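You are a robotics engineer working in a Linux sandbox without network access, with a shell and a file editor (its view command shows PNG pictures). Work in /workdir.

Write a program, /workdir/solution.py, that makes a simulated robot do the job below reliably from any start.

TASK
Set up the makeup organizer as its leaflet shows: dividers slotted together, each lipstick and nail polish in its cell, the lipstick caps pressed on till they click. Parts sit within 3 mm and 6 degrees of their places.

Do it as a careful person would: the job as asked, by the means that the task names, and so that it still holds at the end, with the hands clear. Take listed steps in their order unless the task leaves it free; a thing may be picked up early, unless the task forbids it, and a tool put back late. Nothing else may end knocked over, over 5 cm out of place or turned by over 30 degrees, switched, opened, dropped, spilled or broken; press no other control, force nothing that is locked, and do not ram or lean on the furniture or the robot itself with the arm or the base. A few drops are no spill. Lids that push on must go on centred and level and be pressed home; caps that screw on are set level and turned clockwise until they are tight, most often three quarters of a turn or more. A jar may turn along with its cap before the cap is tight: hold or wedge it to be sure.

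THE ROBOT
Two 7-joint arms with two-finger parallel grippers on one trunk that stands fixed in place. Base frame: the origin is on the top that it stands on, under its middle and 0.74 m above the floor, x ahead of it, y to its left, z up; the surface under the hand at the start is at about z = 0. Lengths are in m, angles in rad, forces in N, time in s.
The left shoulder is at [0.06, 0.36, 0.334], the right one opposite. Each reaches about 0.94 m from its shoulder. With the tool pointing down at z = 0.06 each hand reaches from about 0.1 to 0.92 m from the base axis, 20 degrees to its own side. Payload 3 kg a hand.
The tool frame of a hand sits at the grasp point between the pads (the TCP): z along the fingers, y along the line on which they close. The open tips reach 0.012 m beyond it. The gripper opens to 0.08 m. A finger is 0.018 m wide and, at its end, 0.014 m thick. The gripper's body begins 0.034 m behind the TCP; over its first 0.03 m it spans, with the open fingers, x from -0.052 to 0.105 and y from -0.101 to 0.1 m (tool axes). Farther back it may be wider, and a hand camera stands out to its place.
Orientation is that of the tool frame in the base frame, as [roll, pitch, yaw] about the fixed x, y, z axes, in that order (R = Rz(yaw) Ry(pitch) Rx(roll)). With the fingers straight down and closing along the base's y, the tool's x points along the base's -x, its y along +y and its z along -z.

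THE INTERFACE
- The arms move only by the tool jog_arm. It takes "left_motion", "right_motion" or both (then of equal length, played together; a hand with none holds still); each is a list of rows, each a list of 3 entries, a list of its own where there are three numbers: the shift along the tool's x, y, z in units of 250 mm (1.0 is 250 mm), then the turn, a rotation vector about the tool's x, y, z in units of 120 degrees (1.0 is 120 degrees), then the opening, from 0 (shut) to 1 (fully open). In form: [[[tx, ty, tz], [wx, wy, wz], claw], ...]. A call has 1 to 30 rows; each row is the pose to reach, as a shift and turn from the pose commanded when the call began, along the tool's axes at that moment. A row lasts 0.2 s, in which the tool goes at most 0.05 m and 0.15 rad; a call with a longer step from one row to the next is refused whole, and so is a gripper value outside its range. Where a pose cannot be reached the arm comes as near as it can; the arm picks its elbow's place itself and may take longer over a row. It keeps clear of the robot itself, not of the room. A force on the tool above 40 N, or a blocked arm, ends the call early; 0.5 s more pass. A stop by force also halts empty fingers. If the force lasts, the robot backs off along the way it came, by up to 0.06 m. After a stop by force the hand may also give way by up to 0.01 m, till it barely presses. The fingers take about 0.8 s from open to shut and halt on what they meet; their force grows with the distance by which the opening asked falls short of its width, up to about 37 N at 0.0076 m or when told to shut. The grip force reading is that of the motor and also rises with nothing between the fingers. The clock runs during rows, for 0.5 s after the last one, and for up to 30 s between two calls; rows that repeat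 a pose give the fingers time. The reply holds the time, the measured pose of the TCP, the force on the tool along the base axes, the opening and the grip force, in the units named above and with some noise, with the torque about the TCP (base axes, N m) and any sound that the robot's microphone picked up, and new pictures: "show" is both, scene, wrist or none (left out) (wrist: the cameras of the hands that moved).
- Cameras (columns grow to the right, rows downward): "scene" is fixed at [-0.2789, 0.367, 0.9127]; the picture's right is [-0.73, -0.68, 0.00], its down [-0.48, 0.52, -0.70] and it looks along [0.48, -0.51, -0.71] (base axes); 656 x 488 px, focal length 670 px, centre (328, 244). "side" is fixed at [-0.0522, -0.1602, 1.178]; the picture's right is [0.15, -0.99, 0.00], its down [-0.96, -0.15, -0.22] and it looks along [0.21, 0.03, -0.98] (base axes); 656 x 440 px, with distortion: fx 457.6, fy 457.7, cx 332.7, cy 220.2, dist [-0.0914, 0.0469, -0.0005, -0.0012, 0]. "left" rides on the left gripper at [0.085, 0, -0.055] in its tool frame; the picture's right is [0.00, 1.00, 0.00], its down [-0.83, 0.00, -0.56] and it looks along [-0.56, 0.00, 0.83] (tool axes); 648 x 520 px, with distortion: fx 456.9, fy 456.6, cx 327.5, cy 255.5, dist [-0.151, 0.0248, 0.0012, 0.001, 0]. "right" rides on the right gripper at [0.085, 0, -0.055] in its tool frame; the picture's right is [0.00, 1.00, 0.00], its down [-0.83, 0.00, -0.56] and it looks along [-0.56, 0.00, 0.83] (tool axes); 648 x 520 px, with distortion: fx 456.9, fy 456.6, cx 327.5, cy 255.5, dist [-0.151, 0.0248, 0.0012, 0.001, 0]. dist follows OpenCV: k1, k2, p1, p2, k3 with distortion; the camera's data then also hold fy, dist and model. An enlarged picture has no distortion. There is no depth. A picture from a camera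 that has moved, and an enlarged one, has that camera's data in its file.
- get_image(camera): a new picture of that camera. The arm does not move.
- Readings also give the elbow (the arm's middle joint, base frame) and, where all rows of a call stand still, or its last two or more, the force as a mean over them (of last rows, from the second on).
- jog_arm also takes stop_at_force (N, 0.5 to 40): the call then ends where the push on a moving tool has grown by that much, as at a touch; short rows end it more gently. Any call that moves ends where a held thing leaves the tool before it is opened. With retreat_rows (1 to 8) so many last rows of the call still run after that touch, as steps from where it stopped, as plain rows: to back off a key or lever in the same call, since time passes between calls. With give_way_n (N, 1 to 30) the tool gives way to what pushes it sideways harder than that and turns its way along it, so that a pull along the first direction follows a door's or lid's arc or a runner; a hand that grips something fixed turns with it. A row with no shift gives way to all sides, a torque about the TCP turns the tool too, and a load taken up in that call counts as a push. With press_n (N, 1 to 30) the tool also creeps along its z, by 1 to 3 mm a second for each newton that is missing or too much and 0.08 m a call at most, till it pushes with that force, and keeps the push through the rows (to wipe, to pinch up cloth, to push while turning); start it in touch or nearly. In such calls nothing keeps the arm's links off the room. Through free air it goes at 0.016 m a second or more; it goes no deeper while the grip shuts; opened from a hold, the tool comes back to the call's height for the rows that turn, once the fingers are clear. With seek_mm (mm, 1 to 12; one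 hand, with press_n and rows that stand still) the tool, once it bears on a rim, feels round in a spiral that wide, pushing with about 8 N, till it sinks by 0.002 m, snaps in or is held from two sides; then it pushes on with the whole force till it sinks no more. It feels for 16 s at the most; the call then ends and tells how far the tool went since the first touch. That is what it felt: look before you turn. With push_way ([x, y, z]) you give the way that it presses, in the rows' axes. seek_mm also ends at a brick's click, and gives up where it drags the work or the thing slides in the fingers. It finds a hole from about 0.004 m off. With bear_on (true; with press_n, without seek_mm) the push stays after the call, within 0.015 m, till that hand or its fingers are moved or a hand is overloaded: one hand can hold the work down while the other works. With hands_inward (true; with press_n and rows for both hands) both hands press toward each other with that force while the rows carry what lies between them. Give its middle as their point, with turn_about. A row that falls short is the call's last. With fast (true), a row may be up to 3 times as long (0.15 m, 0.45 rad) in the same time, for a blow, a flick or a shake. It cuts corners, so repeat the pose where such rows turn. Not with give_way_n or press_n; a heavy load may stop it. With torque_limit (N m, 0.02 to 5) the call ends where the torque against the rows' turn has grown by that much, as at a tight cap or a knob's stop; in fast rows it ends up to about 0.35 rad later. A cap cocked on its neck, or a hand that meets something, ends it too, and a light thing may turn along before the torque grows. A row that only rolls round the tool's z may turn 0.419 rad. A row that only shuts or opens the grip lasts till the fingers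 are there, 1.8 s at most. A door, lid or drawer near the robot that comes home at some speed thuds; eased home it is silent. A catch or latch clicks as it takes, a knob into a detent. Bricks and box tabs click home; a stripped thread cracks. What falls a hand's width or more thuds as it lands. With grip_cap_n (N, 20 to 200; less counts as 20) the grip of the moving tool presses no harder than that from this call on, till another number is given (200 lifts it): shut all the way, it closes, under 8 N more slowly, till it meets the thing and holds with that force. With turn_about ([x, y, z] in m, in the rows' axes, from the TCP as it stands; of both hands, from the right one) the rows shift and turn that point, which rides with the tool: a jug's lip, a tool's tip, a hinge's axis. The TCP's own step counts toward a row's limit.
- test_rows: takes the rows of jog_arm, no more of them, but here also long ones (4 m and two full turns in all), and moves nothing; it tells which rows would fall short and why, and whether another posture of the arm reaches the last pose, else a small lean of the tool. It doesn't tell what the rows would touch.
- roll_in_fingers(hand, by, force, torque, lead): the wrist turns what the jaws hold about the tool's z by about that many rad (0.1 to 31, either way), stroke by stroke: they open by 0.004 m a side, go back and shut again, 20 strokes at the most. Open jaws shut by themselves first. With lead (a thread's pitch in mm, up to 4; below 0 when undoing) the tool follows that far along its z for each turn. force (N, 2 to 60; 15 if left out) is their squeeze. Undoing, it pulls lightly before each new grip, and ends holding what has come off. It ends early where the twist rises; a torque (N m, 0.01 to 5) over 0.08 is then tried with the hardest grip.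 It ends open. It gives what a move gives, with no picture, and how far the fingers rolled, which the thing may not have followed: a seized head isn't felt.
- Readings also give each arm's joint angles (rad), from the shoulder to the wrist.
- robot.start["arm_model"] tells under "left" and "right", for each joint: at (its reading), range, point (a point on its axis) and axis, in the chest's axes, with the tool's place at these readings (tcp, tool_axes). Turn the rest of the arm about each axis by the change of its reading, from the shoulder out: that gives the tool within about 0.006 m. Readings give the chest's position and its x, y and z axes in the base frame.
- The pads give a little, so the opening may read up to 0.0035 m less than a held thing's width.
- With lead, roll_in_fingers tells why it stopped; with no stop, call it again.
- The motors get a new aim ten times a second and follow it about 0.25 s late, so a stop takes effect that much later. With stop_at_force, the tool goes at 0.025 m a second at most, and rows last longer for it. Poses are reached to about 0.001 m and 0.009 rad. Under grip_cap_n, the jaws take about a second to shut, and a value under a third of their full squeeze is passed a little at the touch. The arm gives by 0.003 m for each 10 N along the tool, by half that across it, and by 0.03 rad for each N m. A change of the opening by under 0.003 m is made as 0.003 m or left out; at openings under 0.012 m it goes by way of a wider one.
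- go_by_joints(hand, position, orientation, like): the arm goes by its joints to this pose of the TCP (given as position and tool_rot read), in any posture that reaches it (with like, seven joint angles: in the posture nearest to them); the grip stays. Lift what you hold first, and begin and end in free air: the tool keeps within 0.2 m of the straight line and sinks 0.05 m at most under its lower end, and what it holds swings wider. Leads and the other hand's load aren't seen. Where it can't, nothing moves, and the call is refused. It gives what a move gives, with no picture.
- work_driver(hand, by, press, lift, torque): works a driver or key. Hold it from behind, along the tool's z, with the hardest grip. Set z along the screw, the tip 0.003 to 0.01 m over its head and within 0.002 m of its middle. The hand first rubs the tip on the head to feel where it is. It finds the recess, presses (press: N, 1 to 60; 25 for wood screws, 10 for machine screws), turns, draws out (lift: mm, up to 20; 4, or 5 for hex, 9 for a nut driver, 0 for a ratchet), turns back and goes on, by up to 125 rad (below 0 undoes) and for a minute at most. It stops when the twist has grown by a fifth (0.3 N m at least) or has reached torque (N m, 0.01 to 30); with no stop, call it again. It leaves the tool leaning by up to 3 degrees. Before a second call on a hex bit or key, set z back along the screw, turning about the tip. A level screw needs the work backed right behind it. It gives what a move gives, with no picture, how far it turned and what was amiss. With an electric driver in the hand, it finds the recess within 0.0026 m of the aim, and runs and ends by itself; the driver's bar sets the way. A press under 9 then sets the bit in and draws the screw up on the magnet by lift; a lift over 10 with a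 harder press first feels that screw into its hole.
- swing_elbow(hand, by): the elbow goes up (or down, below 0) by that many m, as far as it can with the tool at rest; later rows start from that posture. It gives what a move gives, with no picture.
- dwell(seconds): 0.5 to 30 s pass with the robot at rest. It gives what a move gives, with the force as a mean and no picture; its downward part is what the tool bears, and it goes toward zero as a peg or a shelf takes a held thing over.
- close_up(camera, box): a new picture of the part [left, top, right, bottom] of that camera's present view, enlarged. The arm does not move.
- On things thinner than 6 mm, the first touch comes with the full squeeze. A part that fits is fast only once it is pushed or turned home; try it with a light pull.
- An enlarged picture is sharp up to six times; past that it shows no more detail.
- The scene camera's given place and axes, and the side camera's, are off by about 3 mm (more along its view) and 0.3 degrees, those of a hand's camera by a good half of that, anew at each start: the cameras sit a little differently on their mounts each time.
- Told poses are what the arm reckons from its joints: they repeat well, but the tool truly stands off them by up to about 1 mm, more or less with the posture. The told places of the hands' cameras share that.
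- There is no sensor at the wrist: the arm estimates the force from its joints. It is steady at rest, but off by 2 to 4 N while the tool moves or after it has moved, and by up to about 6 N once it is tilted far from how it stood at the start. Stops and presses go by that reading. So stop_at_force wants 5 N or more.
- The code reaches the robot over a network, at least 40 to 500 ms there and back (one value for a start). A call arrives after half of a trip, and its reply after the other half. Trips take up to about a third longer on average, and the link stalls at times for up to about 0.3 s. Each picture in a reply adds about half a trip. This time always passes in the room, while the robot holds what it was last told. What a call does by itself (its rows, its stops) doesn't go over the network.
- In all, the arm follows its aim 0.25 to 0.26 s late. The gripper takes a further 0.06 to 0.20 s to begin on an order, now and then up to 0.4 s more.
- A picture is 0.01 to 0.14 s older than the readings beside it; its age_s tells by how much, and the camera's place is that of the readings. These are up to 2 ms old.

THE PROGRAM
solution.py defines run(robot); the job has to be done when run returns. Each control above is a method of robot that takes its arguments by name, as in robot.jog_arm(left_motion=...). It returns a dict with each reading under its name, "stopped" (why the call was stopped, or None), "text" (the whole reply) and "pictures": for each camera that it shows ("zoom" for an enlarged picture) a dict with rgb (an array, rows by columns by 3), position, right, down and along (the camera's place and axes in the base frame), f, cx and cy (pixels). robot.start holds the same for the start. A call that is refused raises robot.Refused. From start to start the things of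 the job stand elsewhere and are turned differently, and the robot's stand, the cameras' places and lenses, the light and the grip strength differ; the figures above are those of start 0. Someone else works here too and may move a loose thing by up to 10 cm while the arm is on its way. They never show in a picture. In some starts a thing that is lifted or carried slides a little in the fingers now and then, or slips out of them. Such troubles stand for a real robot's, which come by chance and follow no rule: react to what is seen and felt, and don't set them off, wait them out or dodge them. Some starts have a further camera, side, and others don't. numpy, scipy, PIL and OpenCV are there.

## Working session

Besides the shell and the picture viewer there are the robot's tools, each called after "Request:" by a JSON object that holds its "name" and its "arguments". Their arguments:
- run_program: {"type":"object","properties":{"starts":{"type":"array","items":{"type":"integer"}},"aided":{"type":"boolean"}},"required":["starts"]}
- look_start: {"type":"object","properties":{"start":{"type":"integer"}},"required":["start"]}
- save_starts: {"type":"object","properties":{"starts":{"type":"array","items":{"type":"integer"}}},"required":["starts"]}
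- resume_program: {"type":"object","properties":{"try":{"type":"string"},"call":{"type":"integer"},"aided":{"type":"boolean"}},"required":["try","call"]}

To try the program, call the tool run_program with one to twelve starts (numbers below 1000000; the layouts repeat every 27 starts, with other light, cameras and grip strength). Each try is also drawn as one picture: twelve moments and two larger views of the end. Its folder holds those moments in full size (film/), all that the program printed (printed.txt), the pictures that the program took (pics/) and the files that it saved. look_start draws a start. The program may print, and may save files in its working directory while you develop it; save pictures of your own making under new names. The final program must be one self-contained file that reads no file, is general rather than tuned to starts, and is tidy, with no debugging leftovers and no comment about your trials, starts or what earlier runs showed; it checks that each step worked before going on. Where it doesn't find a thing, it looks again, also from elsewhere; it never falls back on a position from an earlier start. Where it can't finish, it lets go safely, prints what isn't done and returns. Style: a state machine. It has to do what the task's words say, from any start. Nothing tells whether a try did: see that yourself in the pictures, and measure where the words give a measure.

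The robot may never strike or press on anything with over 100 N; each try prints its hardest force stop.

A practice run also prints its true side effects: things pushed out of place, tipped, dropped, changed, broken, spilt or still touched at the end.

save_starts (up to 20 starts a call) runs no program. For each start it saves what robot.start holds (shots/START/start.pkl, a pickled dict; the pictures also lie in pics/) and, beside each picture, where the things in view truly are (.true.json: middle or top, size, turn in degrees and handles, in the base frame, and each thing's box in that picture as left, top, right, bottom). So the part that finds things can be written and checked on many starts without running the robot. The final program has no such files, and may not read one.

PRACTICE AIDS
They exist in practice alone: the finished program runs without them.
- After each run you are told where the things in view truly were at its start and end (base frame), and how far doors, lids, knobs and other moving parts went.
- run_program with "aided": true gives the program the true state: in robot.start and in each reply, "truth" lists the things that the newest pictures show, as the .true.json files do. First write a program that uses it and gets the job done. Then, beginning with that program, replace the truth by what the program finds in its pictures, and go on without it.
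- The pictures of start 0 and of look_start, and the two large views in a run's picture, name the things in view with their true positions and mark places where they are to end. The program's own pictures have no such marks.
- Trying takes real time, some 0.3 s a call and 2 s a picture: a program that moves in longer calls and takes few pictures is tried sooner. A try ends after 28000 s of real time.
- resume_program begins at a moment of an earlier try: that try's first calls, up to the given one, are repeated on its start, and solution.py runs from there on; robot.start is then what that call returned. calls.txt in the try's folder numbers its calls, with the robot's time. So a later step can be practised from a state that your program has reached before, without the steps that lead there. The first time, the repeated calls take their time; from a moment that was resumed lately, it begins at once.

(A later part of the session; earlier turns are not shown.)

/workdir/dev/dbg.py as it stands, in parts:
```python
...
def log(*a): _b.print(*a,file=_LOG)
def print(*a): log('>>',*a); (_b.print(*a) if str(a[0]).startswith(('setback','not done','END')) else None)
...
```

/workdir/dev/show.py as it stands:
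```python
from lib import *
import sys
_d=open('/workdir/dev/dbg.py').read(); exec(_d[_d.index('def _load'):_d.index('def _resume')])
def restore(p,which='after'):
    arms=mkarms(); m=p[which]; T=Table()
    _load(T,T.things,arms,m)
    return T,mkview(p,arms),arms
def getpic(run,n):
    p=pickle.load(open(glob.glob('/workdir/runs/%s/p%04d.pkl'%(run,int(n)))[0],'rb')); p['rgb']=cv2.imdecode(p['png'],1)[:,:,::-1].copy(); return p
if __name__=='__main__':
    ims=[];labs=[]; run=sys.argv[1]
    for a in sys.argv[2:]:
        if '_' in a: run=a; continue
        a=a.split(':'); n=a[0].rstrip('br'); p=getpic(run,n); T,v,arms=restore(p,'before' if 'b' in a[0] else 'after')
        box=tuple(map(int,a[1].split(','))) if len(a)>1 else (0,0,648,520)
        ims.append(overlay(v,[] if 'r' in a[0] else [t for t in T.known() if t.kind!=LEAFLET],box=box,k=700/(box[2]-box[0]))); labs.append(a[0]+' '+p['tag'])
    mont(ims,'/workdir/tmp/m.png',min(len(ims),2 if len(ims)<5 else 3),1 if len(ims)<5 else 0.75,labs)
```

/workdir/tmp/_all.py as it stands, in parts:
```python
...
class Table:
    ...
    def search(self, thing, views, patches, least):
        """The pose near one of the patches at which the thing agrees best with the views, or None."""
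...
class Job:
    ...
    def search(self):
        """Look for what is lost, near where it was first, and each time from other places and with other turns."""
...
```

```bash
cd /workdir/dev; cat src/f_find.py; cat sm lg
```

```text
# ---------------------------------------------------------------- finding the things

ON_TABLE = (4 * MM, 4 * MM, 0.6 * MM, 0.2 * DEG, 0.2 * DEG, 4 * DEG)
IN_TRAY = (0.45 * MM, 0.45 * MM, 0.3 * MM, 0.2 * DEG, 0.2 * DEG, 0.7 * DEG)
PROPPED = (1 * MM, 0.4 * MM, 1.5 * MM, 0.3 * DEG, 2 * DEG, 0.5 * DEG)
UNCALIBRATED = np.repeat([5 * MM, 1 * DEG], 3)
CLEAR_LIKENESS, FAIR_LIKENESS, POOR_LIKENESS = 0.6, 0.33, 0.1
SHARP_FIT, FAIR_FIT = 0.72, 0.42
IN_HAND = (0.3 * MM, 0.4 * MM, 0.3 * MM, 0.3 * DEG, 0.25 * DEG)
SLID = (2.5 * MM, 0.4 * MM, 2.5 * MM, 0.3 * DEG, 0.3 * DEG)
SWUNG = (1 * MM, 0.4 * MM, 1 * MM, 0.3 * DEG, 1 * DEG)
LEAST_SLIDE = 2 * MM
# How a held thing may have moved: how unlikely that is, the slide down and across, and the swing.
SLIPS = sorted((0.012 * (slide + abs(across)) + 0.006 * abs(swing), slide * MM, across * MM, swing * DEG)
               for slide in (0, 2.5, 5, 7.5, 10, 13, 16) for across in (0, -2.5, 2.5, -5, 5)
               for swing in (0, -3, 3, -6, 6, -10, 10, -15, 15, -20, 20) if abs(across) < 5 or not swing)
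WORK_SPACE = ((-0.45, -0.85), (0.69, 0.9))
WALL_MARGIN = 10 * MM
RACK_SLOTS = [shift(y=y * MM, z=SEAT[RACK]) for y in (60, 20, -20, -60)]


def showing(thing, views):
    """The views that hold some of a thing, those with the most of it first."""
    counts = [view.shows(thing.skin[::7]).sum() for view in views]
    return [views[k] for k in np.argsort(counts, kind="stable")[::-1] if counts[k]]


class Table:
    """Everything on the table, kept up to date with the pictures."""

    def __init__(self):
        self.low, self.high = np.array(WORK_SPACE)
        self.leaflet, self.tray, self.rack = Thing(LEAFLET), Thing(TRAY), Thing(RACK)
        dividers = [Thing(LONG), Thing(SHORT), Thing(SHORT), Thing(SHORT)]
        for divider, slot in zip(dividers, RACK_SLOTS):
            divider.base, divider.local = self.rack, slot
        self.parts = dividers + [Thing(kind, None if kind == CAP else colour)
                                 for kind in (POLISH, LIPSTICK, CAP) for colour in COLOURS]

    @property
    def things(self):
        return [self.leaflet, self.tray, self.rack] + self.parts

    def known(self, *but):
        return [thing for thing in self.things if thing.pose is not None and thing not in but]

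    def lost(self):
        return [thing for thing in self.things if thing.local is None]

    def riders(self, base):
        return [thing for thing in self.parts if thing.base is base]

    def inside(self, points):
        """How far points are from the edge of the work space."""
        return np.minimum(points[..., :2] - self.low, self.high - points[..., :2]).min(-1)

    def find_wall(self, views):
        """Let the work space reach as far ahead as the mat does, which ends at the wall."""
        xs, ys = np.arange(0.55, 0.9, 2 * MM), np.arange(-0.75, 0.5, 0.02)
        points, votes = np.array([(x, y, 0) for x in xs for y in ys]), 0
        for view in views:
            bare = view.shows(points) & (cast_all(self.known(), view.eye, unit(points - view.eye))[1] == MAT)
            votes += (bare * (view.share(MAT, view.project(points)) - 0.5)).reshape(len(xs), -1).sum(1)
        if np.sum(votes) and np.cumsum(votes).max() > 50:
            self.high[X] = xs[np.cumsum(votes).argmax()] - WALL_MARGIN

    def update(self, views):
        """Check all that is believed against new views, and look for what is lost or has come into view."""
        unseen = [thing for thing in self.things
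                  if thing.pose is not None and thing.base is None and not self.review(thing, views)]
        for thing in self.lost():
            self.find(thing, views)
        for thing in unseen:
            if thing in self.parts:
                self.find_moved(thing, views)

    def review(self, thing, views):
        """Follow a thing that is not quite where it was, or give it up for lost. Tells whether it was in view."""
        views = showing(thing, views)
        likeness, sights = judge(thing, views, self.known(thing))
        if sights < 0.4:
            return False
        if likeness < FAIR_LIKENESS:
            believed = thing.pose
            better, sights = self.settle(thing, views, 8 * MM)
            if better < max(FAIR_LIKENESS, likeness + 0.15) or sights < 0.4:
                thing.pose = believed
                if likeness < POOR_LIKENESS:
                    thing.lose()
        return True

    def measure(self, thing, views):
        """Measure a thing that rests near its believed pose. Tells the share of its edges that were found."""
        thing.level()
        start, others, best = thing.pose, self.known(thing), (0.0, 0.0, thing.pose)
        if thing.base is self.tray and views:
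            support = fit_edges(thing, views, others, IN_TRAY, reach=1 * MM)
            thing.pose = thing.pose if thing.is_round else start
            best = (support + 0.15, support, thing.pose)
            if thing.is_divider or support > (0.62 if thing.is_round else 0.5):
                return support
        reach = max(2.5 * MM, 0.04 * thing.shape.radius)
        for x, y in ((0, 0), (0, 1), (0, -1), (1, 0), (-1, 0)) if views else ():
            thing.pose = shift(*rot(Z, heading(start[:3, X])) @ (x * reach, y * reach, 0)) @ start
            support = fit_edges(thing, views, others, ON_TABLE, reach=reach)
            best = max(best, (support - 0.04 * abs(x + y), support, thing.pose), key=lambda fit: fit[0])
            if best[0] > SHARP_FIT:
                break
        _, support, thing.pose = best
        return support

    def measure_held(self, thing, view):
        """Measure how a thing sits in the fingers, where it may have slid or swung. Tells how sharp the fit is."""
        tool, others, hold = thing.base.pose, self.known(thing), thing.hold
        frame = tool @ turn(Y, math.atan2(hold[X, Z], hold[Z, Z]))
        down = -tool[Z, :3] * (1, 0, 1)
        hangs = thing.stands and thing.kind in (LIPSTICK, POLISH)

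        def fit(start, spread, reach):
            thing.local = start
            spin = (0.4 if thing.is_divider else 2) * DEG
            return fit_edges(thing, [view], others, (*spread, spin), frame, reach), thing.local

        support, steady = fit(hold, IN_HAND, 1 * MM)
        best = (support + 0.08, support, steady)
        support, local = fit(steady, SLID, 1 * MM)
        if norm((local - hold)[::2, 3]) > LEAST_SLIDE and support > best[1] - 0.03 and not thing.is_divider:
            best = (support, support, local)
        for doubt, slide, across, swing in SLIPS if thing.is_divider or best[1] < SHARP_FIT else ():
            if best[0] < 0.88 - doubt and not (hangs and swing):
                move = shift(*down * slide + np.cross(down, (0, across, 0))) @ turn(Y, swing)
                support, local = fit(move @ hold, SWUNG if swing or thing.is_divider else SLID, 1.5 * MM)
                best = max(best, (support - doubt, support, local), key=lambda option: option[0])
        _, support, thing.local = best
        if thing.local is not steady:
            thing.hold = thing.local
        return support

    def measure_seating(self, divider, seat, views):
        """Find from side views how high each end of a divider stands over its seat. Tells how sharp the fit is."""
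        others, half = self.known(divider), divider.shape.bounds[1, X]
        divider.pose = seat
        support = fit_edges(divider, views, others, IN_TRAY, reach=1 * MM)
        best = (support + 0.1, support, seat)
        for first, second in itertools.product(np.arange(0, 29, 4) * MM, repeat=2):
            if best[0] > 0.85:
                break
            divider.pose = seat @ shift(z=(first + second) / 2) @ turn(Y, math.asin((first - second) / (2 * half)))
            support = fit_edges(divider, views, others, PROPPED, divider.pose, 1.5 * MM)
            best = max(best, (support, support, divider.pose), key=lambda fit: fit[0])
        _, support, divider.pose = best
        return support

    def find_mouth(self, cap, view):
        """Turn a cap's pose the right way round: its open end is a dark disc in a bright ring."""
        length = cap.shape.bounds[1, Z]
        facing = unit(view.eye - cap.middle) @ cap.pose[:3, Z]
        rings = apply(cap.pose @ shift(z=length * (facing > 0)),
                      np.multiply.outer((2 * MM, 4 * MM, 6 * MM, 10.3 * MM), rot(Z, CIRCLE)[..., X]))
        ways = rings[-1] - view.eye
        in_sight = view.shows(rings[-1]) & (cast_all(self.known(cap), view.eye, unit(ways))[0] > norm(ways) - 3 * MM)
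        if abs(facing) > 0.35 and in_sight.mean() > 0.8:
            light = sample(view.tones, view.project(rings))[..., 0] ** 2
            if (np.median(light[:-1]) < 0.62 * np.median(light[-1])) == (facing > 0):
                cap.pose = cap.pose @ shift(z=length) @ turn(Y, math.pi)
            cap.examined = True

    def find_front(self, views):
        """Turn the tray's pose the right way round, by its label and its slots."""
        tray, others, fits = self.tray, self.known(self.tray), []
        for pose in tray.spun((0, 180)):
            fits.append([0, pose])
            for view in views:
                tray.pose = pose
                fits[-1][0] += fit_edges(tray, [view], others, UNCALIBRATED, reach=5 * MM)
        tray.pose = max(fits, key=lambda fit: fit[0])[1]

    def settle(self, thing, views, reach):
        """Measure a thing that may be some way from its believed pose, and judge the result."""
        others = self.known(thing)
        spins = [0] if thing.is_round and thing.stands else [0, -4, 4, -8, 8]
        match_colours(thing, views[:3], others, thing.spun(spins), shift_grid(reach, 4))
        self.measure(thing, views)
        return judge(thing, views, others)

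    def find(self, thing, views):
        if thing is self.leaflet:
            return self.find_leaflet(views)
        whole = thing.with_riders(self.riders(thing)) if self.riders(thing) else thing
        thing.pose = self.search(whole, views, self.patches(thing, views), FAIR_LIKENESS)
        if thing is self.tray and thing.pose is not None and thing.last_seen is not None:
            thing.pose = max(thing.spun((0, 180)), key=lambda pose: pose[:3, X] @ thing.last_seen[:3, X])
        thing.examined = False
        return thing.pose is not None

    def find_moved(self, thing, views):
        believed = thing.pose
        patches = [patch for patch in self.patches(thing, views) if norm(patch[0] - thing.middle) < 0.13]
        thing.pose = None
        found = self.search(thing, views, patches, 0.5)
        thing.pose = believed if found is None else found
        thing.examined &= found is None

    def find_leaflet(self, views):
        leaflet = self.leaflet
        leaflet.pose = shift(0.5, 0, 0) @ turn(Y, 30 * DEG)
        for reach, count, turns in ((0.3, 12, (-10, 0, 10)), (0.03, 5, range(-9, 10, 3)), (0.006, 3, (-1, 0, 1))):
            match_colours(leaflet, views, [], leaflet.spun(turns), shift_grid(reach, count), 25)
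        fit_edges(leaflet, views, [], ON_TABLE, reach=8 * MM)
        likeness, sights = judge(leaflet, views, [])
        if likeness < FAIR_LIKENESS or sights < 0.3:
            leaflet.pose = None
        return leaflet.pose is not None

    def patches(self, thing, views):
        """Places on the mat with a thing's colour and no known thing to account for it, the widest first."""
        material, stride, found = thing.shape.materials[0], 3, []
        alike = [other for other in self.known() if other.kind in (LEAFLET, RACK, LONG, SHORT)
                 or material in other.shape.materials or material in (WOOD, DARK_WOOD)]
        for view in views:
            coloured = view.shares[material][::stride, ::stride] > 128
            mask = np.zeros(coloured.shape, np.uint8)
            region = view.free == view.FAR if thing.kind == CAP else view.over_mat
            rows, columns = np.nonzero(coloured & region[::stride, ::stride])
            pixels = np.column_stack([columns, rows]) * stride
            for offset in ((0, 0), (4, 4), (-4, -4), (4, -4), (-4, 4)):
                pixels = pixels[cast_all(alike, view.eye, view.rays(pixels + offset))[1] == MAT]
            mask[pixels[:, 1] // stride, pixels[:, 0] // stride] = 1
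            mask = cv2.morphologyEx(mask, cv2.MORPH_CLOSE, np.ones((3, 3)))
            _, _, stats, centres = cv2.connectedComponentsWithStats(mask)
            places = view.at_height(centres[1:] * stride, min(thing.shape.middle[Z], 0.025))
            areas = stats[1:, cv2.CC_STAT_AREA] * (stride * view.pixel_size(places)) ** 2
            found += [(area, place, view) for area, place in zip(areas / thing.shape.radius ** 2, places)
                      if 0.04 < area < 8 and self.inside(place) > 0]
        return [patch[1:] for patch in sorted(found, key=lambda patch: -patch[0])]

    def search(self, thing, views, patches, least):
        """The pose near one of the patches at which the thing agrees best with the views, or None."""
        others, radius = self.known(), thing.shape.radius
        best = (least, None)
        for poses, (place, view) in itertools.product(thing.resting_poses(), patches[:5]):
            seeing = [view] + [other for other in views if other is not view and other.shows(place)[0]]
            match_colours(thing, seeing[:2], others, [shift(*place[:2]) @ pose for pose in poses],
                          shift_grid(0.55 * radius, 6), 25 if radius < 0.06 else 41)
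            likeness, sights = self.settle(thing, seeing, 0.12 * radius)
            if likeness > best[0] and sights > 0.55:
                best = (likeness, thing.pose)
                if likeness > CLEAR_LIKENESS:
                    break
        thing.pose = None
        return best[1]


MOUNT_SPREAD = np.repeat([2 * MM, 0.3 * DEG], 3)
POSTURE_SPREAD = np.repeat([0.35 * MM, 0.06 * DEG], 3)


def calibrate(arm, views, table):
    """Work out from views of the tray how a camera sits on its hand. Tells how far the views disagree."""
    tray, others = table.tray, table.known(table.tray)
    tray.level()
    for reach in (5 * MM, 2 * MM):
        start, frame = tray.pose, shift(*tray.middle)
        weights = np.concatenate([MOUNT_SPREAD, (0.01, 0.01, 0.4 * MM, 0.1 * DEG, 0.1 * DEG, 5 * DEG)]) ** -2
        normal, push = np.diag(weights), -weights * np.r_[twist_between(np.eye(4), arm.mount_error), np.zeros(6)]
        sightings = []
        for view in views:
            tray.pose = start
            if fit_edges(tray, [view], others, UNCALIBRATED, reach=reach) > 0.4:
                seen = twist_between(frame, tray.pose @ inverse(start) @ frame)
                weight = np.linalg.inv(tray.covariance + np.diag(POSTURE_SPREAD ** 2))
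                slope = np.hstack([-adjoint(inverse(frame) @ view.pose), np.eye(6)])
                normal, push = normal + slope.T @ weight @ slope, push + slope.T @ weight @ seen
                sightings.append((slope, seen))
        errors = np.linalg.solve(normal, push)
        arm.mount_error = arm.mount_error @ twist_pose(errors[:6])
        tray.pose = frame @ twist_pose(errors[6:]) @ inverse(frame) @ start
    if len(sightings) < max(4, len(views) - 1):
        return np.inf
    return max(norm((slope @ errors - seen)[:2]) for slope, seen in sightings)
#!/usr/bin/env python3
# sm RUN [width]: one-line story of a run (exact name) or of all runs with that prefix
import sys,glob,os,re
a=sys.argv[1].rstrip('/'); W=int(sys.argv[2]) if len(sys.argv)>2 else 2500
ds=['/workdir/runs/'+a] if os.path.isdir('/workdir/runs/'+a) else sorted(glob.glob('/workdir/runs/'+a+'*'))
for d in ds:
    out=[]
    for l in open(d+'/log.txt'):
        l=l.strip()
        if not re.search(r'^APPROACH|^SET_DOWN|^SEARCH|>>|LOST|FOUND|SLIP|missed|REFUSED',l): continue
        if 'REFUSED' in l: l='REF'
        elif 'missed' in l: l='miss'
        elif 'SLIP' in l:
            m=re.search(r'\[(\S+) \S+ (\S+)\]\(\S+ (\S+) ',l); l='slip(%s,%s,%s)'%m.groups()
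        for x,y in ((r'^APPROACH #(\d+) \S+ ',r'; #\1 '),('>> inserted .* left ','in '),('>> setback: (the )?','!!'),('>> ',''),(' tilt ',' '),(' vs truth',''),('lipstick cap','cap'),('lipstick','lip'),('nail polish','pol'),(r'!!.* did not go in','!'),(r'SET_DOWN #(\d+) \S+',r'SD\1'),(' divider',''),(r'pressed (-?\d*\.\d)\d* True',r'pr\1'),(' right ',' R'),(' left ',' L')): l=re.sub(x,y,l)
        if out and out[-1][0]==l: out[-1][1]+=1
        else: out.append([l,1])
    print('==',os.path.basename(d),'|'.join(l+(' x%d'%n if n>1 else '') for l,n in out).replace('|;',';').replace('|!|','!|')[:W])
#!/usr/bin/env python3
# lg RUN a b [regex]: log lines between calls a and b
import sys,re
run,a,b=sys.argv[1],int(sys.argv[2]),int(sys.argv[3]); rx=sys.argv[4] if len(sys.argv)>4 else '.'
n=0
for l in open('/workdir/runs/%s/log.txt'%run):
    m=re.search(r'#(\d+)',l)
    if m: n=int(m.group(1))
    if a<=n<=b and re.search(rx,l) and not l.rstrip().endswith('picture'): print(('' if m else '%d '%n)+l.strip().replace('lipstick cap','cap').replace(' vs truth',' vs')[:170])
```

```bash
cd /workdir/dev; sed -n 296,325p src/h_job.py; ./sm 022_start0 3000; ./sm 022_start12; ./sm 022_start15; ./sm 022_start21
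```

```text
                for outward, height, rise in ((-1.5, 30, 8), (-1.5, 18, 8), (1.5, 18, 8), (1.5, 18, 0))]

    def insert(self):
        driver, arm, place, thing, views = self.driver, self.arm, self.place, self.arm.load, []
        seat = self.aim_at_place(views)
        driver.jog(arm, above(seat, arm.aim[Z, 3] - seat[Z, 3]), FAST)
        self.misses += 1
        if not driver.feel(arm, above(seat, ENTRY), SLOW, 12):
            raise Setback("the %s met something above the tray" % thing.name)
        seat = self.aim_at_place(views)
        forward = unit(seat[:3, X] * (1, 1, 0))
        along, across = NUDGES[(self.misses - 1) % len(NUDGES)]
        seat = shift(*(along * forward + across * np.cross((0, 0, 1), forward)) * MM) @ seat
        if thing.is_divider:
            self.slot_in(seat)
        else:
            driver.feel(arm, above(seat, ENTRY - 2 * MM), CREEP, 8)
            self.sink(seat, place.release_height or -2.5 * MM, 8)
        goal = place.nearest_pose(thing)
        left = thing.middle[Z] - apply(goal, thing.shape.middle)[Z]
        print("inserted", thing.name, "left %.1f" % (left * 1e3))
        if (left > place.release_height + (8 if thing.is_divider else 2.5) * MM
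                or place.miss(thing)[1] > TOLERANCE[place.kind][1]):
            raise Setback("the %s did not go in" % thing.name)
        self.let_go(self.table.tray, goal if thing.is_divider or place.kind == CAP else thing.pose)
        return self.check

    def sink(self, seat, height, force):
        """Lower the hand gently from where it is aimed to a height over its seat. Tells whether it got there."""
        aim = self.arm.aim
== 022_start0 ; #78 long L12|in -0.2; #114 short L0|slip(-0.3,-0.3,-0.01)|in 22.6!|slip(-0.1,0.1,-0.46)|in 22.1!|in 0.6; #175 short L0|in 0.2; #210 short L12|slip(-0.3,-0.4,-0.07)|in 0.5; #247 red lip L0|in 0.4; #277 pink lip R25|in 0.2; #314 orange lip L12|in -0.1; #351 purple lip L12|in -0.1; #395 cap R46|in 10.0|pr0.7; #447 cap L38|in 10.5|pr0.3; #502 cap R38|REF|miss|REF|miss|REF|miss|!!right arm found no way|REF|miss|REF|miss|REF|miss|!!right arm found no way|SD555 cap R38; #564 cap R38|in 9.8|pr-0.1; #616 cap R46|SD636 cap R46; #645 cap L46|slip(-0.4,3.5,-0.14)|in 18.5!|in 10.6|!!no way to press the cap of the purple lip x7|END stopped by dev hook|END t=1205 real=1751 setbacks=12
== 022_start12 ; #76 long R0|in 0.2; #118 short R0|in 0.4; #153 short R0|in -0.1; #188 short R0|in 0.1; #223 red lip R0|in -0.2; #253 pink lip L12|in -0.3; #292 orange lip R0|in 0.4; #327 purple lip L12|in 0.6; #373 cap L46|in 9.7|pr-0.2; #422 cap L38|in 10.2|pr0.0; #470 cap L52|!!hand met something above the cap; #482 cap L52|REF|!!hand met something above the cap; #492 cap L52|REF|miss|REF|miss|REF|miss|!!left arm found no way; #503 cap L52|REF|miss|REF|miss|REF|miss|!!left arm found no way; #520 cap L52|!!left arm found no way; #521 cap L52|REF|miss|REF|miss|REF|miss|!!left arm found no way; #536 cap L52|!!left arm found no way; #537 cap L52|!!left arm found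 no way; #538 cap L0|SD557 cap L0; #566 cap R38|in 10.1|pr-0.6; #618 cap L25|SD639 cap L25; #648 cap L38|in 10.5|pr0.0; #697 red pol L25|slip(0.1,-1.5,0.20)|in 1.1; #733 pink pol R34|in 0.8; #771 orange pol R12|in -0.4; #804 purple pol R12|in -0.5|END t=1583 real=2129 setbacks=8
== 022_start15 ; #74 long R0|in 0.6; #120 short L0|in 0.0; #153 short L0|in -0.1; #186 short L12|in 0.8; #220 cap L12|SD238 cap L12; #247 red lip L0|in -0.2; #278 pink lip L0|in 0.4; #308 orange lip R25|in 0.6; #342 purple lip L0|in -0.2|REF|miss; #398 cap L46|in 10.0|pr0.4; #454 cap L12|slip(-1.3,-0.5,-2.61)|SD471 cap L15; #480 cap L38|in 10.0|pr-0.2; #532 cap L25|SD551 cap L25; #560 cap R38|in 10.0|pr-0.1; #616 cap R34|!!hand met something above the cap|!!no way to take the cap x11|END stopped by dev hook|END t=1152 real=1614 setbacks=12
== 022_start21 ; #75 long R0|in 0.2; #116 short R0|slip(0.7,1.3,-4.59)|in 0.5; #151 short R12|slip(0.4,0.7,-3.29)|in 22.3!|in 22.9!|slip(0.1,0.4,-1.37)|in 0.7; #212 short R0|in 0.1; #248 red lip L0|in -0.2; #284 pink lip L0|in -0.1; #314 orange lip L0|in -0.1; #346 purple lip L0|in 0.3; #399 cap R46|in 10.1|pr-0.0; #451 cap R38|in 10.4|pr0.3; #507 cap L46|slip(-1.8,1.0,-0.81)|in 18.9!|in 18.2!|in 20.0!|slip(0.9,1.0,-2.63)|in 19.8!|slip(-2.1,0.7,-3.24)|in 21.9!|in 21.8!|in 29.9!|SD628 cap L53|slip(-2.1,0.6,2.62); #637 cap L52|in 19.3!|in 10.4|pr0.2; #699 cap R12|SD719 cap R12; #728 cap R38|in 10.1|pr0.1; #777 red pol L12|in 0.1; #814 pink pol R12|in 0.2; #849 orange pol R39|REF|miss|REF|miss|REF|miss|!!right arm found no way; #864 orange pol R39|!!hand met something on its way to the orange pol|END stopped by dev hook|END t=1396 real=2041 setbacks=12
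```

```bash
cd /workdir/dev; ./lg 022_start0 500 535 | cut -c1-260; echo ======; ./lg 022_start12 470 540 | cut -c1-260
```

```text
#500 887.4 jog l p[242.3 -192.5 170.7] F[1.4, -0.4, -0.3] gap 0.0/29
501 fit tray s=0.69 d[0.2 0.3 0.1](-0.1) vs [-0.5 -0.4 -0.9] tilt 0/0
501 fit pink capped lipstick s=0.67 d[-0.9 -0.3 0.3](-0.0) vs [0.2 -0.9 -0.5] tilt 0/0
502 fit pink capped lipstick s=0.73 d[-0.1 -0.1 -0.0](-0.0) vs [0.1 -1.0 -0.5] tilt 0/0
CHOOSE #502 [887s]
APPROACH #502 [887s] cap right tilt 38
#503 896.9 jog r p[375.2 -684.9 349.7] F[0.5, 0.1, 0.4] gap 41.3/0
510 fit cap s=0.86 d[-0.4 -0.4 -0.2](-0.1) vs [253.3 -381.8 -51.4] tilt 90/0
511 fit cap s=0.88 d[0.2 0.1 0.1](-0.0) vs [253.5 -381.7 -51.3] tilt 90/0
#512 909.8 jog r p[535.9 -577.9 102.4] F[0.1, 1.1, 1.2] gap 41.3/0
#513 913.8 jog r p[536.3 -577.6 52.8] F[1.0, 1.5, 0.5] gap 41.3/0
514 fit cap s=0.90 d[0.1 0.3 -0.3](0.0) vs [253.6 -381.4 -51.5] tilt 90/0
515 fit cap s=0.88 d[0.1 0.1 0.4](-0.1) vs [253.7 -381.3 -51.1] tilt 90/0
#516 915.1 jog r p[536.3 -577.6 52.8] F[1.1, 1.5, 0.5] gap 41.3/0
TAKE #516 [915s]
#517 918.1 jog r p[536.6 -576.9 17.0] F[1.6, 2.4, 1.0] gap 41.3/0
#518 919.7 jog r p[536.6 -576.8 17.1] F[1.6, 2.4, 1.1] gap 23.3/37
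#519 922.4 jog r p[536.6 -577.4 47.3] F[0.6, 1.8, 0.0] gap 23.3/37
#520 923.8 jog r p[536.0 -577.1 102.6] F[0.3, 1.4, 0.4] gap 23.3/36
CARRY #520 [924s]
522 held cap s=0.85 [-0.2 0.2 0.0](-0.26 0.03 -0.21) vs [253.3 -381.0 34.3] tilt 90/0
522 REFUSED go_by_joints it found no way there; nothing moved
#529 937.6 jog r p[273.9 -231.7 199.0] F[0.7, -1.0, 3.2] gap 23.3/37
#530 939.9 jog r p[240.6 -209.4 173.1] F[0.7, -1.1, 2.2] gap 23.3/37
#531 941.1 jog r p[199.2 -186.9 157.5] F[2.0, -2.0, 0.8] gap 23.3/36
531 go_by_joints missed right [-0.397  1.611  1.652  2.948 -1.491  2.53  -3.131] [-0.467 -1.089  0.584  0.064  0.388 -1.062 -0.265] None
531 REFUSED go_by_joints it found no way there; nothing moved
#532 942.0 jog r p[203.9 -184.6 169.3] F[0.1, -2.1, -0.3] gap 23.3/37
#533 942.9 jog r p[208.0 -183.9 178.2] F[-0.6, -1.9, -0.8] gap 23.3/37
#534 943.6 jog r p[211.4 -183.8 182.6] F[-0.3, -1.5, -0.4] gap 23.3/37
534 go_by_joints missed right [-0.708  0.885  2.041  2.991 -1.232  1.822 -3.308] [-0.234 -0.224  0.249  0.021  0.106 -0.248 -0.094] None
534 REFUSED go_by_joints it found no way there; nothing moved
#535 944.6 jog r p[217.2 -183.7 194.0] F[0.0, -1.2, 0.3] gap 23.3/37
======
470 fit pink capped lipstick s=0.75 d[0.3 -0.3 0.1](0.0) vs [0.1 -1.3 -1.8] tilt 0/0
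CHOOSE #470 [865s]
APPROACH #470 [865s] cap left tilt 52
#471 871.1 jog l p[222.8 60.7 173.3] F[-0.5, -1.7, -1.3] gap 53.6/0
477 fit cap s=0.91 d[-0.7 -0.9 0.3](0.6) vs [-13.7 -126.0 -0.2] tilt 90/90
478 fit cap s=0.92 d[0.1 -0.1 0.1](0.2) vs [-13.6 -126.1 -0.1] tilt 90/90
#479 882.9 jog l p[207.4 -167.6 101.9] F[0.4, -1.6, -1.0] gap 53.6/0
#480 883.9 jog l p[207.3 -167.5 101.9] F[0.6, -1.7, -0.9] gap 53.6/0 left hand out of reach, approached as far as the arm can: row 2 (row 2: the arm would meet the robot'
480 >> setback: the hand met something above the cap
RECOVER #480 [884s]
#481 886.8 jog l p[207.1 -167.4 132.3] F[0.4, -2.7, -2.0] gap 53.6/0
#482 888.1 jog l p[206.7 -167.2 156.4] F[0.7, -2.4, -1.2] gap 53.6/0 left hand out of reach, approached as far as the arm can: row 3 (row 3: the arm would meet the other 
CHOOSE #482 [888s]
APPROACH #482 [888s] cap left tilt 52
#483 892.7 jog l p[206.7 -167.3 156.4] F[0.5, -2.3, -1.2] gap 53.6/0
483 REFUSED go_by_joints it found no way there; nothing moved
#484 894.0 jog l p[208.9 -167.1 136.5] F[-0.6, -3.1, -0.2] gap 53.6/0
#485 894.8 jog l p[208.6 -167.3 118.5] F[0.1, -2.9, 0.0] gap 53.6/0
#486 895.7 jog l p[206.8 -168.1 102.2] F[-0.3, -3.5, -0.4] gap 53.6/0
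487 fit cap s=0.93 d[-0.3 -0.0 -0.2](-0.1) vs [-13.9 -126.1 -0.2] tilt 90/90
488 fit cap s=0.93 d[-0.1 -0.2 0.1](0.0) vs [-14.0 -126.3 -0.1] tilt 90/90
#489 899.8 jog l p[207.0 -168.4 102.8] F[0.1, -2.1, -0.9] gap 53.6/0
#490 900.9 jog l p[206.7 -168.3 102.5] F[0.1, -2.0, -1.0] gap 53.6/0 left hand out of reach, approached as far as the arm can: row 2 (row 2: the arm would meet the robot'
490 >> setback: the hand met something above the cap
RECOVER #490 [901s]
#491 903.7 jog l p[206.8 -168.3 132.4] F[0.0, -2.8, -1.5] gap 53.6/0
#492 905.2 jog l p[206.5 -167.9 153.9] F[0.4, -2.5, -2.0] gap 53.6/0 left hand out of reach, approached as far as the arm can: row 2 (row 2: the arm would meet the other 
CHOOSE #492 [905s]
APPROACH #492 [905s] cap left tilt 52
#493 909.9 jog l p[206.5 -168.0 153.9] F[0.3, -2.6, -1.9] gap 53.6/0
493 REFUSED go_by_joints it found no way there; nothing moved
#497 916.2 jog l p[246.0 -101.6 103.0] F[0.2, -1.7, -0.4] gap 53.6/0
#498 917.2 jog l p[227.2 -132.8 99.4] F[0.3, -3.1, 0.6] gap 53.6/0
#499 918.3 jog l p[207.2 -167.3 101.9] F[1.8, -2.9, 0.1] gap 53.6/0
499 go_by_joints missed left [ 1.013  0.656  0.586  1.964 -1.203  1.424 -0.504] [-0.269  0.177  0.33  -0.014 -0.186  0.215  0.048] None
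499 REFUSED go_by_joints it found no way there; nothing moved
#500 919.6 jog l p[207.3 -167.1 102.0] F[1.8, -3.0, 0.3] gap 53.6/0 left hand out of reach, approached as far as the arm can: row 1 (row 1: the arm would meet the robot's
500 go_by_joints missed left [ 1.013  0.656  0.586  1.964 -1.203  1.424 -0.504] [-0.269  0.175  0.33  -0.013 -0.188  0.213  0.048] None
500 REFUSED go_by_joints it found no way there; nothing moved
#501 920.7 jog l p[207.3 -167.1 102.0] F[1.8, -3.0, 0.3] gap 53.6/0 left hand out of reach, approached as far as the arm can: row 1 (row 1: the arm would meet the robot's
501 go_by_joints missed left [ 1.013  0.656  0.586  1.964 -1.203  1.424 -0.504] [-0.269  0.175  0.33  -0.013 -0.188  0.213  0.048] None
501 >> setback: the left arm found no way
RECOVER #501 [921s]
#502 924.0 jog l p[207.2 -166.5 131.6] F[-0.2, -3.9, -1.5] gap 53.6/0
#503 925.9 jog l p[207.1 -167.1 154.6] F[-1.4, -2.3, -1.9] gap 53.6/0 left hand out of reach, approached as far as the arm can: row 2 (row 2: the arm would meet the other
CHOOSE #503 [926s]
APPROACH #503 [926s] cap left tilt 52
#504 930.7 jog l p[207.1 -167.2 154.4] F[-1.5, -2.5, -1.9] gap 53.6/0
504 REFUSED go_by_joints it found no way there; nothing moved
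#509 938.4 jog l p[271.5 -101.1 126.3] F[1.0, -2.6, 0.6] gap 53.6/0
#510 939.5 jog l p[238.7 -137.2 113.7] F[1.0, -2.2, 0.6] gap 53.6/0
#511 940.5 jog l p[206.8 -167.3 102.4] F[1.1, -1.7, -2.0] gap 53.6/0
511 go_by_joints missed left [ 0.498  1.266  1.306  1.951 -1.75   2.051 -0.455] [ 0.099 -0.24  -0.179 -0.007  0.2   -0.217  0.015] None
511 REFUSED go_by_joints it found no way there; nothing moved
#512 941.6 jog l p[207.4 -167.2 102.3] F[1.3, -1.8, -1.8] gap 53.6/0
#513 943.8 jog l p[207.0 -167.3 102.0] F[0.9, -2.3, -1.9] gap 53.6/0
#514 944.7 jog l p[209.0 -167.8 104.0] F[0.0, -1.1, -1.4] gap 53.6/0
514 go_by_joints missed left [ 0.498  1.266  1.306  1.951 -1.75   2.051 -0.455] [ 0.79  -0.694 -1.037  0.03   0.689 -0.77  -0.1  ] None
514 REFUSED go_by_joints it found no way there; nothing moved
#516 948.2 jog l p[264.4 -116.9 102.6] F[0.4, -2.7, -0.9] gap 53.6/0
#517 949.3 jog l p[218.2 -143.4 84.8] F[1.8, -2.7, -0.1] gap 53.6/0
#518 950.4 jog l p[211.8 -157.5 95.3] F[0.3, -2.1, -0.9] gap 53.6/0 left hand out of reach, approached as far as the arm can: row 2 (row 2: the arm would meet the robot's
518 go_by_joints missed left [ 0.498  1.266  1.306  1.951 -1.75   2.051 -0.455] [ 0.476 -0.584 -0.676  0.046  0.46  -0.571 -0.051] None
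518 >> setback: the left arm found no way
RECOVER #518 [950s]
#519 953.1 jog l p[211.8 -157.3 124.5] F[-0.1, -3.6, -1.3] gap 53.6/0
#520 954.6 jog l p[211.8 -157.1 179.7] F[-0.8, -2.0, 0.1] gap 53.6/0
CHOOSE #520 [955s]
APPROACH #520 [955s] cap left tilt 52
#521 959.8 jog l p[211.7 -157.1 179.7] F[-1.1, -1.7, -0.1] gap 53.6/0
521 >> setback: the left arm found no way
RECOVER #521 [960s]
CHOOSE #521 [960s]
APPROACH #521 [960s] cap left tilt 52
#522 967.7 jog l p[211.7 -157.1 179.7] F[-0.9, -1.7, 0.0] gap 53.6/0
522 REFUSED go_by_joints it found no way there; nothing moved
#524 970.8 jog l p[259.6 -135.2 128.5] F[1.4, -4.6, 1.1] gap 53.6/0
#525 971.9 jog l p[225.4 -153.5 109.0] F[0.5, -2.4, 1.6] gap 53.6/0
#526 973.0 jog l p[217.4 -158.9 106.3] F[-0.5, -2.7, -0.7] gap 53.6/0 left hand out of reach, approached as far as the arm can: row 2 (row 2: the arm would meet the robot
526 go_by_joints missed left [ 0.441  1.542  1.46   1.97  -1.995  2.284 -0.524] [ 0.123 -0.427 -0.277  0.007  0.297 -0.284  0.068] None
526 REFUSED go_by_joints it found no way there; nothing moved
#531 981.7 jog l p[231.5 -127.9 87.9] F[1.1, -2.1, 0.1] gap 53.6/0
#532 982.6 jog l p[217.1 -149.3 94.3] F[1.0, -3.0, 0.5] gap 53.6/0
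#533 983.4 jog l p[209.1 -163.6 100.5] F[1.3, -3.3, 0.3] gap 53.6/0 left hand out of reach, approached as far as the arm can: row 1 (row 1: the arm would meet the robot's
533 go_by_joints missed left [ 0.441  1.542  1.46   1.97  -1.995  2.284 -0.524] [ 0.058 -0.308 -0.177 -0.01   0.272 -0.256  0.068] None
533 REFUSED go_by_joints it found no way there; nothing moved
#534 984.6 jog l p[209.2 -163.3 100.3] F[1.4, -3.4, 0.3] gap 53.6/0 left hand out of reach, approached as far as the arm can: row 1 (row 1: the arm would meet the robot's
534 go_by_joints missed left [ 0.441  1.542  1.46   1.97  -1.995  2.284 -0.524] [ 0.058 -0.308 -0.177 -0.01   0.272 -0.256  0.068] None
534 >> setback: the left arm found no way
RECOVER #534 [985s]
#535 988.2 jog l p[209.5 -163.6 130.1] F[0.7, -2.6, -0.8] gap 53.6/0
#536 990.7 jog l p[208.8 -163.0 158.0] F[0.2, -1.9, -1.5] gap 53.6/0 left hand out of reach, approached as far as the arm can: row 3 (row 3: the arm would meet the other 
CHOOSE #536 [991s]
APPROACH #536 [991s] cap left tilt 52
#537 995.4 jog l p[208.8 -163.0 157.9] F[0.2, -2.0, -1.4] gap 53.6/0
537 >> setback: the left arm found no way
RECOVER #537 [995s]
CHOOSE #537 [995s]
APPROACH #537 [995s] cap left tilt 52
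#538 1003.2 jog l p[208.8 -163.0 157.9] F[0.1, -1.9, -1.2] gap 53.6/0
538 >> setback: the left arm found no way
RECOVER #538 [1003s]
CHOOSE #538 [1003s]
APPROACH #538 [1003s] cap left tilt 0
#539 1013.7 jog l p[208.8 -163.0 157.8] F[0.3, -1.9, -1.3] gap 41.6/0
```

```bash
cd /workdir/dev; for r in "3 576 592" "15 616 632" "17 338 356" "17 703 722" "20 613 630" "21 849 885"; do set -- $r; echo "=== $r"; python3 - <<EOF
import re
n=0
for l in open('/workdir/runs/022_start$1/log.txt'):
    m=re.search(r'#(\d+)',l)
    if m: n=int(m.group(1))
    if $2<=n<=$3 and re.search('APPROACH|>>|reach|REFUSED|missed|stop|short',l): print(l.strip()[:420])
EOF
done
```

```text
=== 3 576 592
APPROACH #576 [1056s] lipstick cap left tilt 25
REFUSED go_by_joints it found no way there; nothing moved
#585 1073.0 jog l p[79.7 -227.6 89.5] F[1.0, 0.4, 0.1] gap 53.0/0 left hand out of reach, approached as far as the arm can: row 6 (row 6: the arm would meet the robot's body; short by 0.004 m and 0.0 rad)
>> setback: the hand met something above the lipstick cap
APPROACH #587 [1077s] lipstick cap left tilt 25
REFUSED go_by_joints it found no way there; nothing moved
=== 15 616 632
APPROACH #616 [1118s] lipstick cap right tilt 34
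#628 1146.6 jog r p[153.7 -491.0 57.6] F[2.3, -0.3, -1.2] gap 53.0/0 right hand out of reach, approached as far as the arm can: row 23 (row 23: the arm would meet the robot's body; short by 0.004 m and 0.0 rad)
>> setback: the hand met something above the lipstick cap
>> setback: no way to take the lipstick cap
>> setback: no way to take the lipstick cap
>> setback: no way to take the lipstick cap
>> setback: no way to take the lipstick cap
>> setback: no way to take the lipstick cap
>> setback: no way to take the lipstick cap
>> setback: no way to take the lipstick cap
>> setback: no way to take the lipstick cap
>> setback: no way to take the lipstick cap
>> setback: no way to take the lipstick cap
>> setback: no way to take the lipstick cap
>> END stopped by dev hook
>> END t=1152 real=1614 setbacks=12
FINAL [('long divider', [np.float64(0.0), np.float64(0.0)]), ('short divider', [np.float64(0.0), np.float64(0.0)]), ('short divider', [np.float64(0.0), np.float64(0.0)]), ('short divider', [np.float64(0.0), np.float64(0.0)]), ('red lipstick', [np.float64(1.2), np.float64(0.1)]), ('pink lipstick', [np.float64(0.5), np.float64(0.1)]), ('orange lipstick', [np.float64(0.5), np.float64(0.1)]), ('purple lipstick', [np.floa
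=== 17 338 356
APPROACH #338 [584s] orange lipstick left tilt 12
#345 603.9 jog l p[49.4 -228.7 99.9] F[-2.3, -0.1, 1.1] gap 36.0/0 left hand out of reach, approached as far as the arm can: row 15 (row 15: the arm would meet the robot's body; short by 0.004 m and 0.0 rad)
>> setback: the hand met something above the orange lipstick
APPROACH #347 [608s] orange lipstick left tilt 34
=== 17 703 722
APPROACH #703 [1200s] lipstick cap right tilt 34
#714 1223.5 jog r p[200.6 -446.7 58.2] F[-0.7, 0.5, -0.4] gap 53.0/0 right hand out of reach, approached as far as the arm can: row 23 (row 23: the arm would meet the robot's body; short by 0.005 m and 0.0 rad)
>> setback: the hand met something above the lipstick cap
APPROACH #716 [1229s] lipstick cap right tilt 34
=== 20 613 630
APPROACH #613 [1288s] lipstick cap left tilt 25
#621 1307.5 jog l p[166.0 -296.1 92.8] F[1.0, 1.1, 1.5] gap 53.1/0 left hand out of reach, approached as far as the arm can: row 5 (row 5: the arm would meet the robot's body; short by 0.005 m and 0.0 rad)
>> setback: the hand met something above the lipstick cap
APPROACH #623 [1312s] lipstick cap left tilt 25
#629 1326.0 jog l p[166.7 -297.1 93.0] F[-0.3, -0.2, 1.1] gap 53.1/0 left hand out of reach, approached as far as the arm can: row 5 (row 5: the arm would meet the robot's body; short by 0.005 m and 0.0 rad)
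>> setback: the hand met something above the lipstick cap
=== 21 849 885
APPROACH #849 [1355s] orange nail polish right tilt 39
REFUSED go_by_joints it found no way there; nothing moved
#859 1374.8 jog r p[175.0 -431.6 152.6] F[0.8, -1.2, 1.4] gap 35.1/0 right hand out of reach, approached as far as the arm can: row 2 (row 2: the arm would meet the robot's body; short by 0.014 m and 0.087 rad)
go_by_joints missed right [-2.61   1.696  1.58   2.979 -1.027  2.141 -2.161] [-0.052 -0.684  0.331  0.051  0.231 -0.542 -0.295] None
REFUSED go_by_joints it found no way there; nothing moved
go_by_joints missed right [-2.636  1.354  1.746  3.004 -0.911  1.87  -2.309] [-0.064 -0.295  0.163  0.028  0.119 -0.231 -0.152] None
REFUSED go_by_joints it found no way there; nothing moved
#864 1378.7 jog r p[168.9 -432.3 159.3] F[1.1, -0.8, -0.7] gap 35.1/0 right hand out of reach, approached as far as the arm can: row 1 (row 1: the arm would meet the robot's body; short by 0.003 m and 0.017 rad)
go_by_joints missed right [-2.61   1.696  1.58   2.979 -1.027  2.141 -2.161] [-0.104 -0.624  0.34   0.054  0.242 -0.492 -0.298] None
>> setback: the right arm found no way
APPROACH #864 [1379s] orange nail polish right tilt 39
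#874 1395.7 jog r p[178.0 -433.9 83.4] F[-1.5, -2.6, 1.0] gap 35.1/0 right hand out of reach, approached as far as the arm can: row 13 (row 13: the arm would meet the robot's body; short by 0.005 m and 0.0 rad)
>> setback: the hand met something on its way to the orange nail polish
>> END stopped by dev hook
>> END t=1396 real=2041 setbacks=12
FINAL [('long divider', [np.float64(0.0), np.float64(0.0)]), ('short divider', [np.float64(0.0), np.float64(0.0)]), ('short divider', [np.float64(0.0), np.float64(0.0)]), ('short divider', [np.float64(0.0), np.float64(0.0)]), ('red lipstick', [np.float64(2.2), np.float64(0.1)]), ('pink lipstick', [np.float64(1.3), np.float64(0.1)]), ('orange lipstick', [np.float64(1.1), np.float64(0.0)]), ('purple lipstick', [np.floa
```

```bash
cd /workdir/dev; cat off.py; cat py; ls /workdir/runs | tr '\n' ' '; grep -h "would meet" /workdir/runs/*/log.txt | sed 's/.*(row [0-9]*: //; s/; short.*//' | sort | uniq -c
```

```text
from t20 import *
from show import _load
_d=open('/workdir/dev/dbg.py').read(); exec(_d[_d.index('def _resume'):_d.index('_mh=Table')])
class Fake:
    Refused=KeyError
    def __init__(s,st): s.start={**START,**st}
def job_at(run,n):
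    d=glob.glob('/workdir/runs/%s'%run)[0]
    R=pickle.load(open(d+'/s%04d.pkl'%n,'rb'))
    st=R.get('readings') or getpic(run,max(k for k in allpics(run) if k<=n))['state']
    J=Job(Fake({**st,**R['start']})); J.all=J.table.things; _resume(J,R); return J
def topview(J,f='/workdir/tmp/m.png',extra=()):
    im=np.full((1000,900,3),255,np.uint8); px=lambda p:(int(450-p[1]*1000*0.55+-100),int(900-p[0]*1000*1.1))
    px=lambda p:(int(380-p[1]*600),int(800-p[0]*600))
    for b in TRUNK: cv2.circle(im,px(b),int(b[3]*600),(200,200,200),1)
    for a in J.driver.arms:
        for b in a.balls(): cv2.circle(im,px(b),int(b[3]*600),(230,200,200),1)
    for t in J.table.known():
        for p in t.skin: cv2.circle(im,px(p),1,(0,0,0),-1)
    cv2.imwrite(f,im)
#!/bin/bash
cd /workdir/dev; PYTHONPATH=.:$PYTHONPATH python3 "$@"
003_start0 004_start3 005_start1 006_start1 006_start17 006_start6 006_start8 007_start1 008_start12 008_start2 008_start20 008_start24 008_start25 008_start6 009_start2 010_start2 011_start2 012_start2 013_start2 013_start4 014_start4 014_start5 014_start6 014_start7 014_start8 014_start9 015_start10 015_start11 015_start4 015_start5 015_start6 015_start7 015_start8 015_start9 016_start9 017_start9 018_start1 018_start10 018_start4 018_start5 018_start6 018_start7 018_start8 018_start9 019_start0 019_start1 019_start12 019_start13 019_start14 019_start15 019_start16 019_start17 019_start18 019_start2 019_start3 019_start5 020_start0 020_start8 021_start13 022_start0 022_start1 022_start12 022_start15 022_start17 022_start19 022_start2 022_start20 022_start21 022_start22 022_start23 022_start3      20 the arm would meet the other arm
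     69 the arm would meet the robot's body
```

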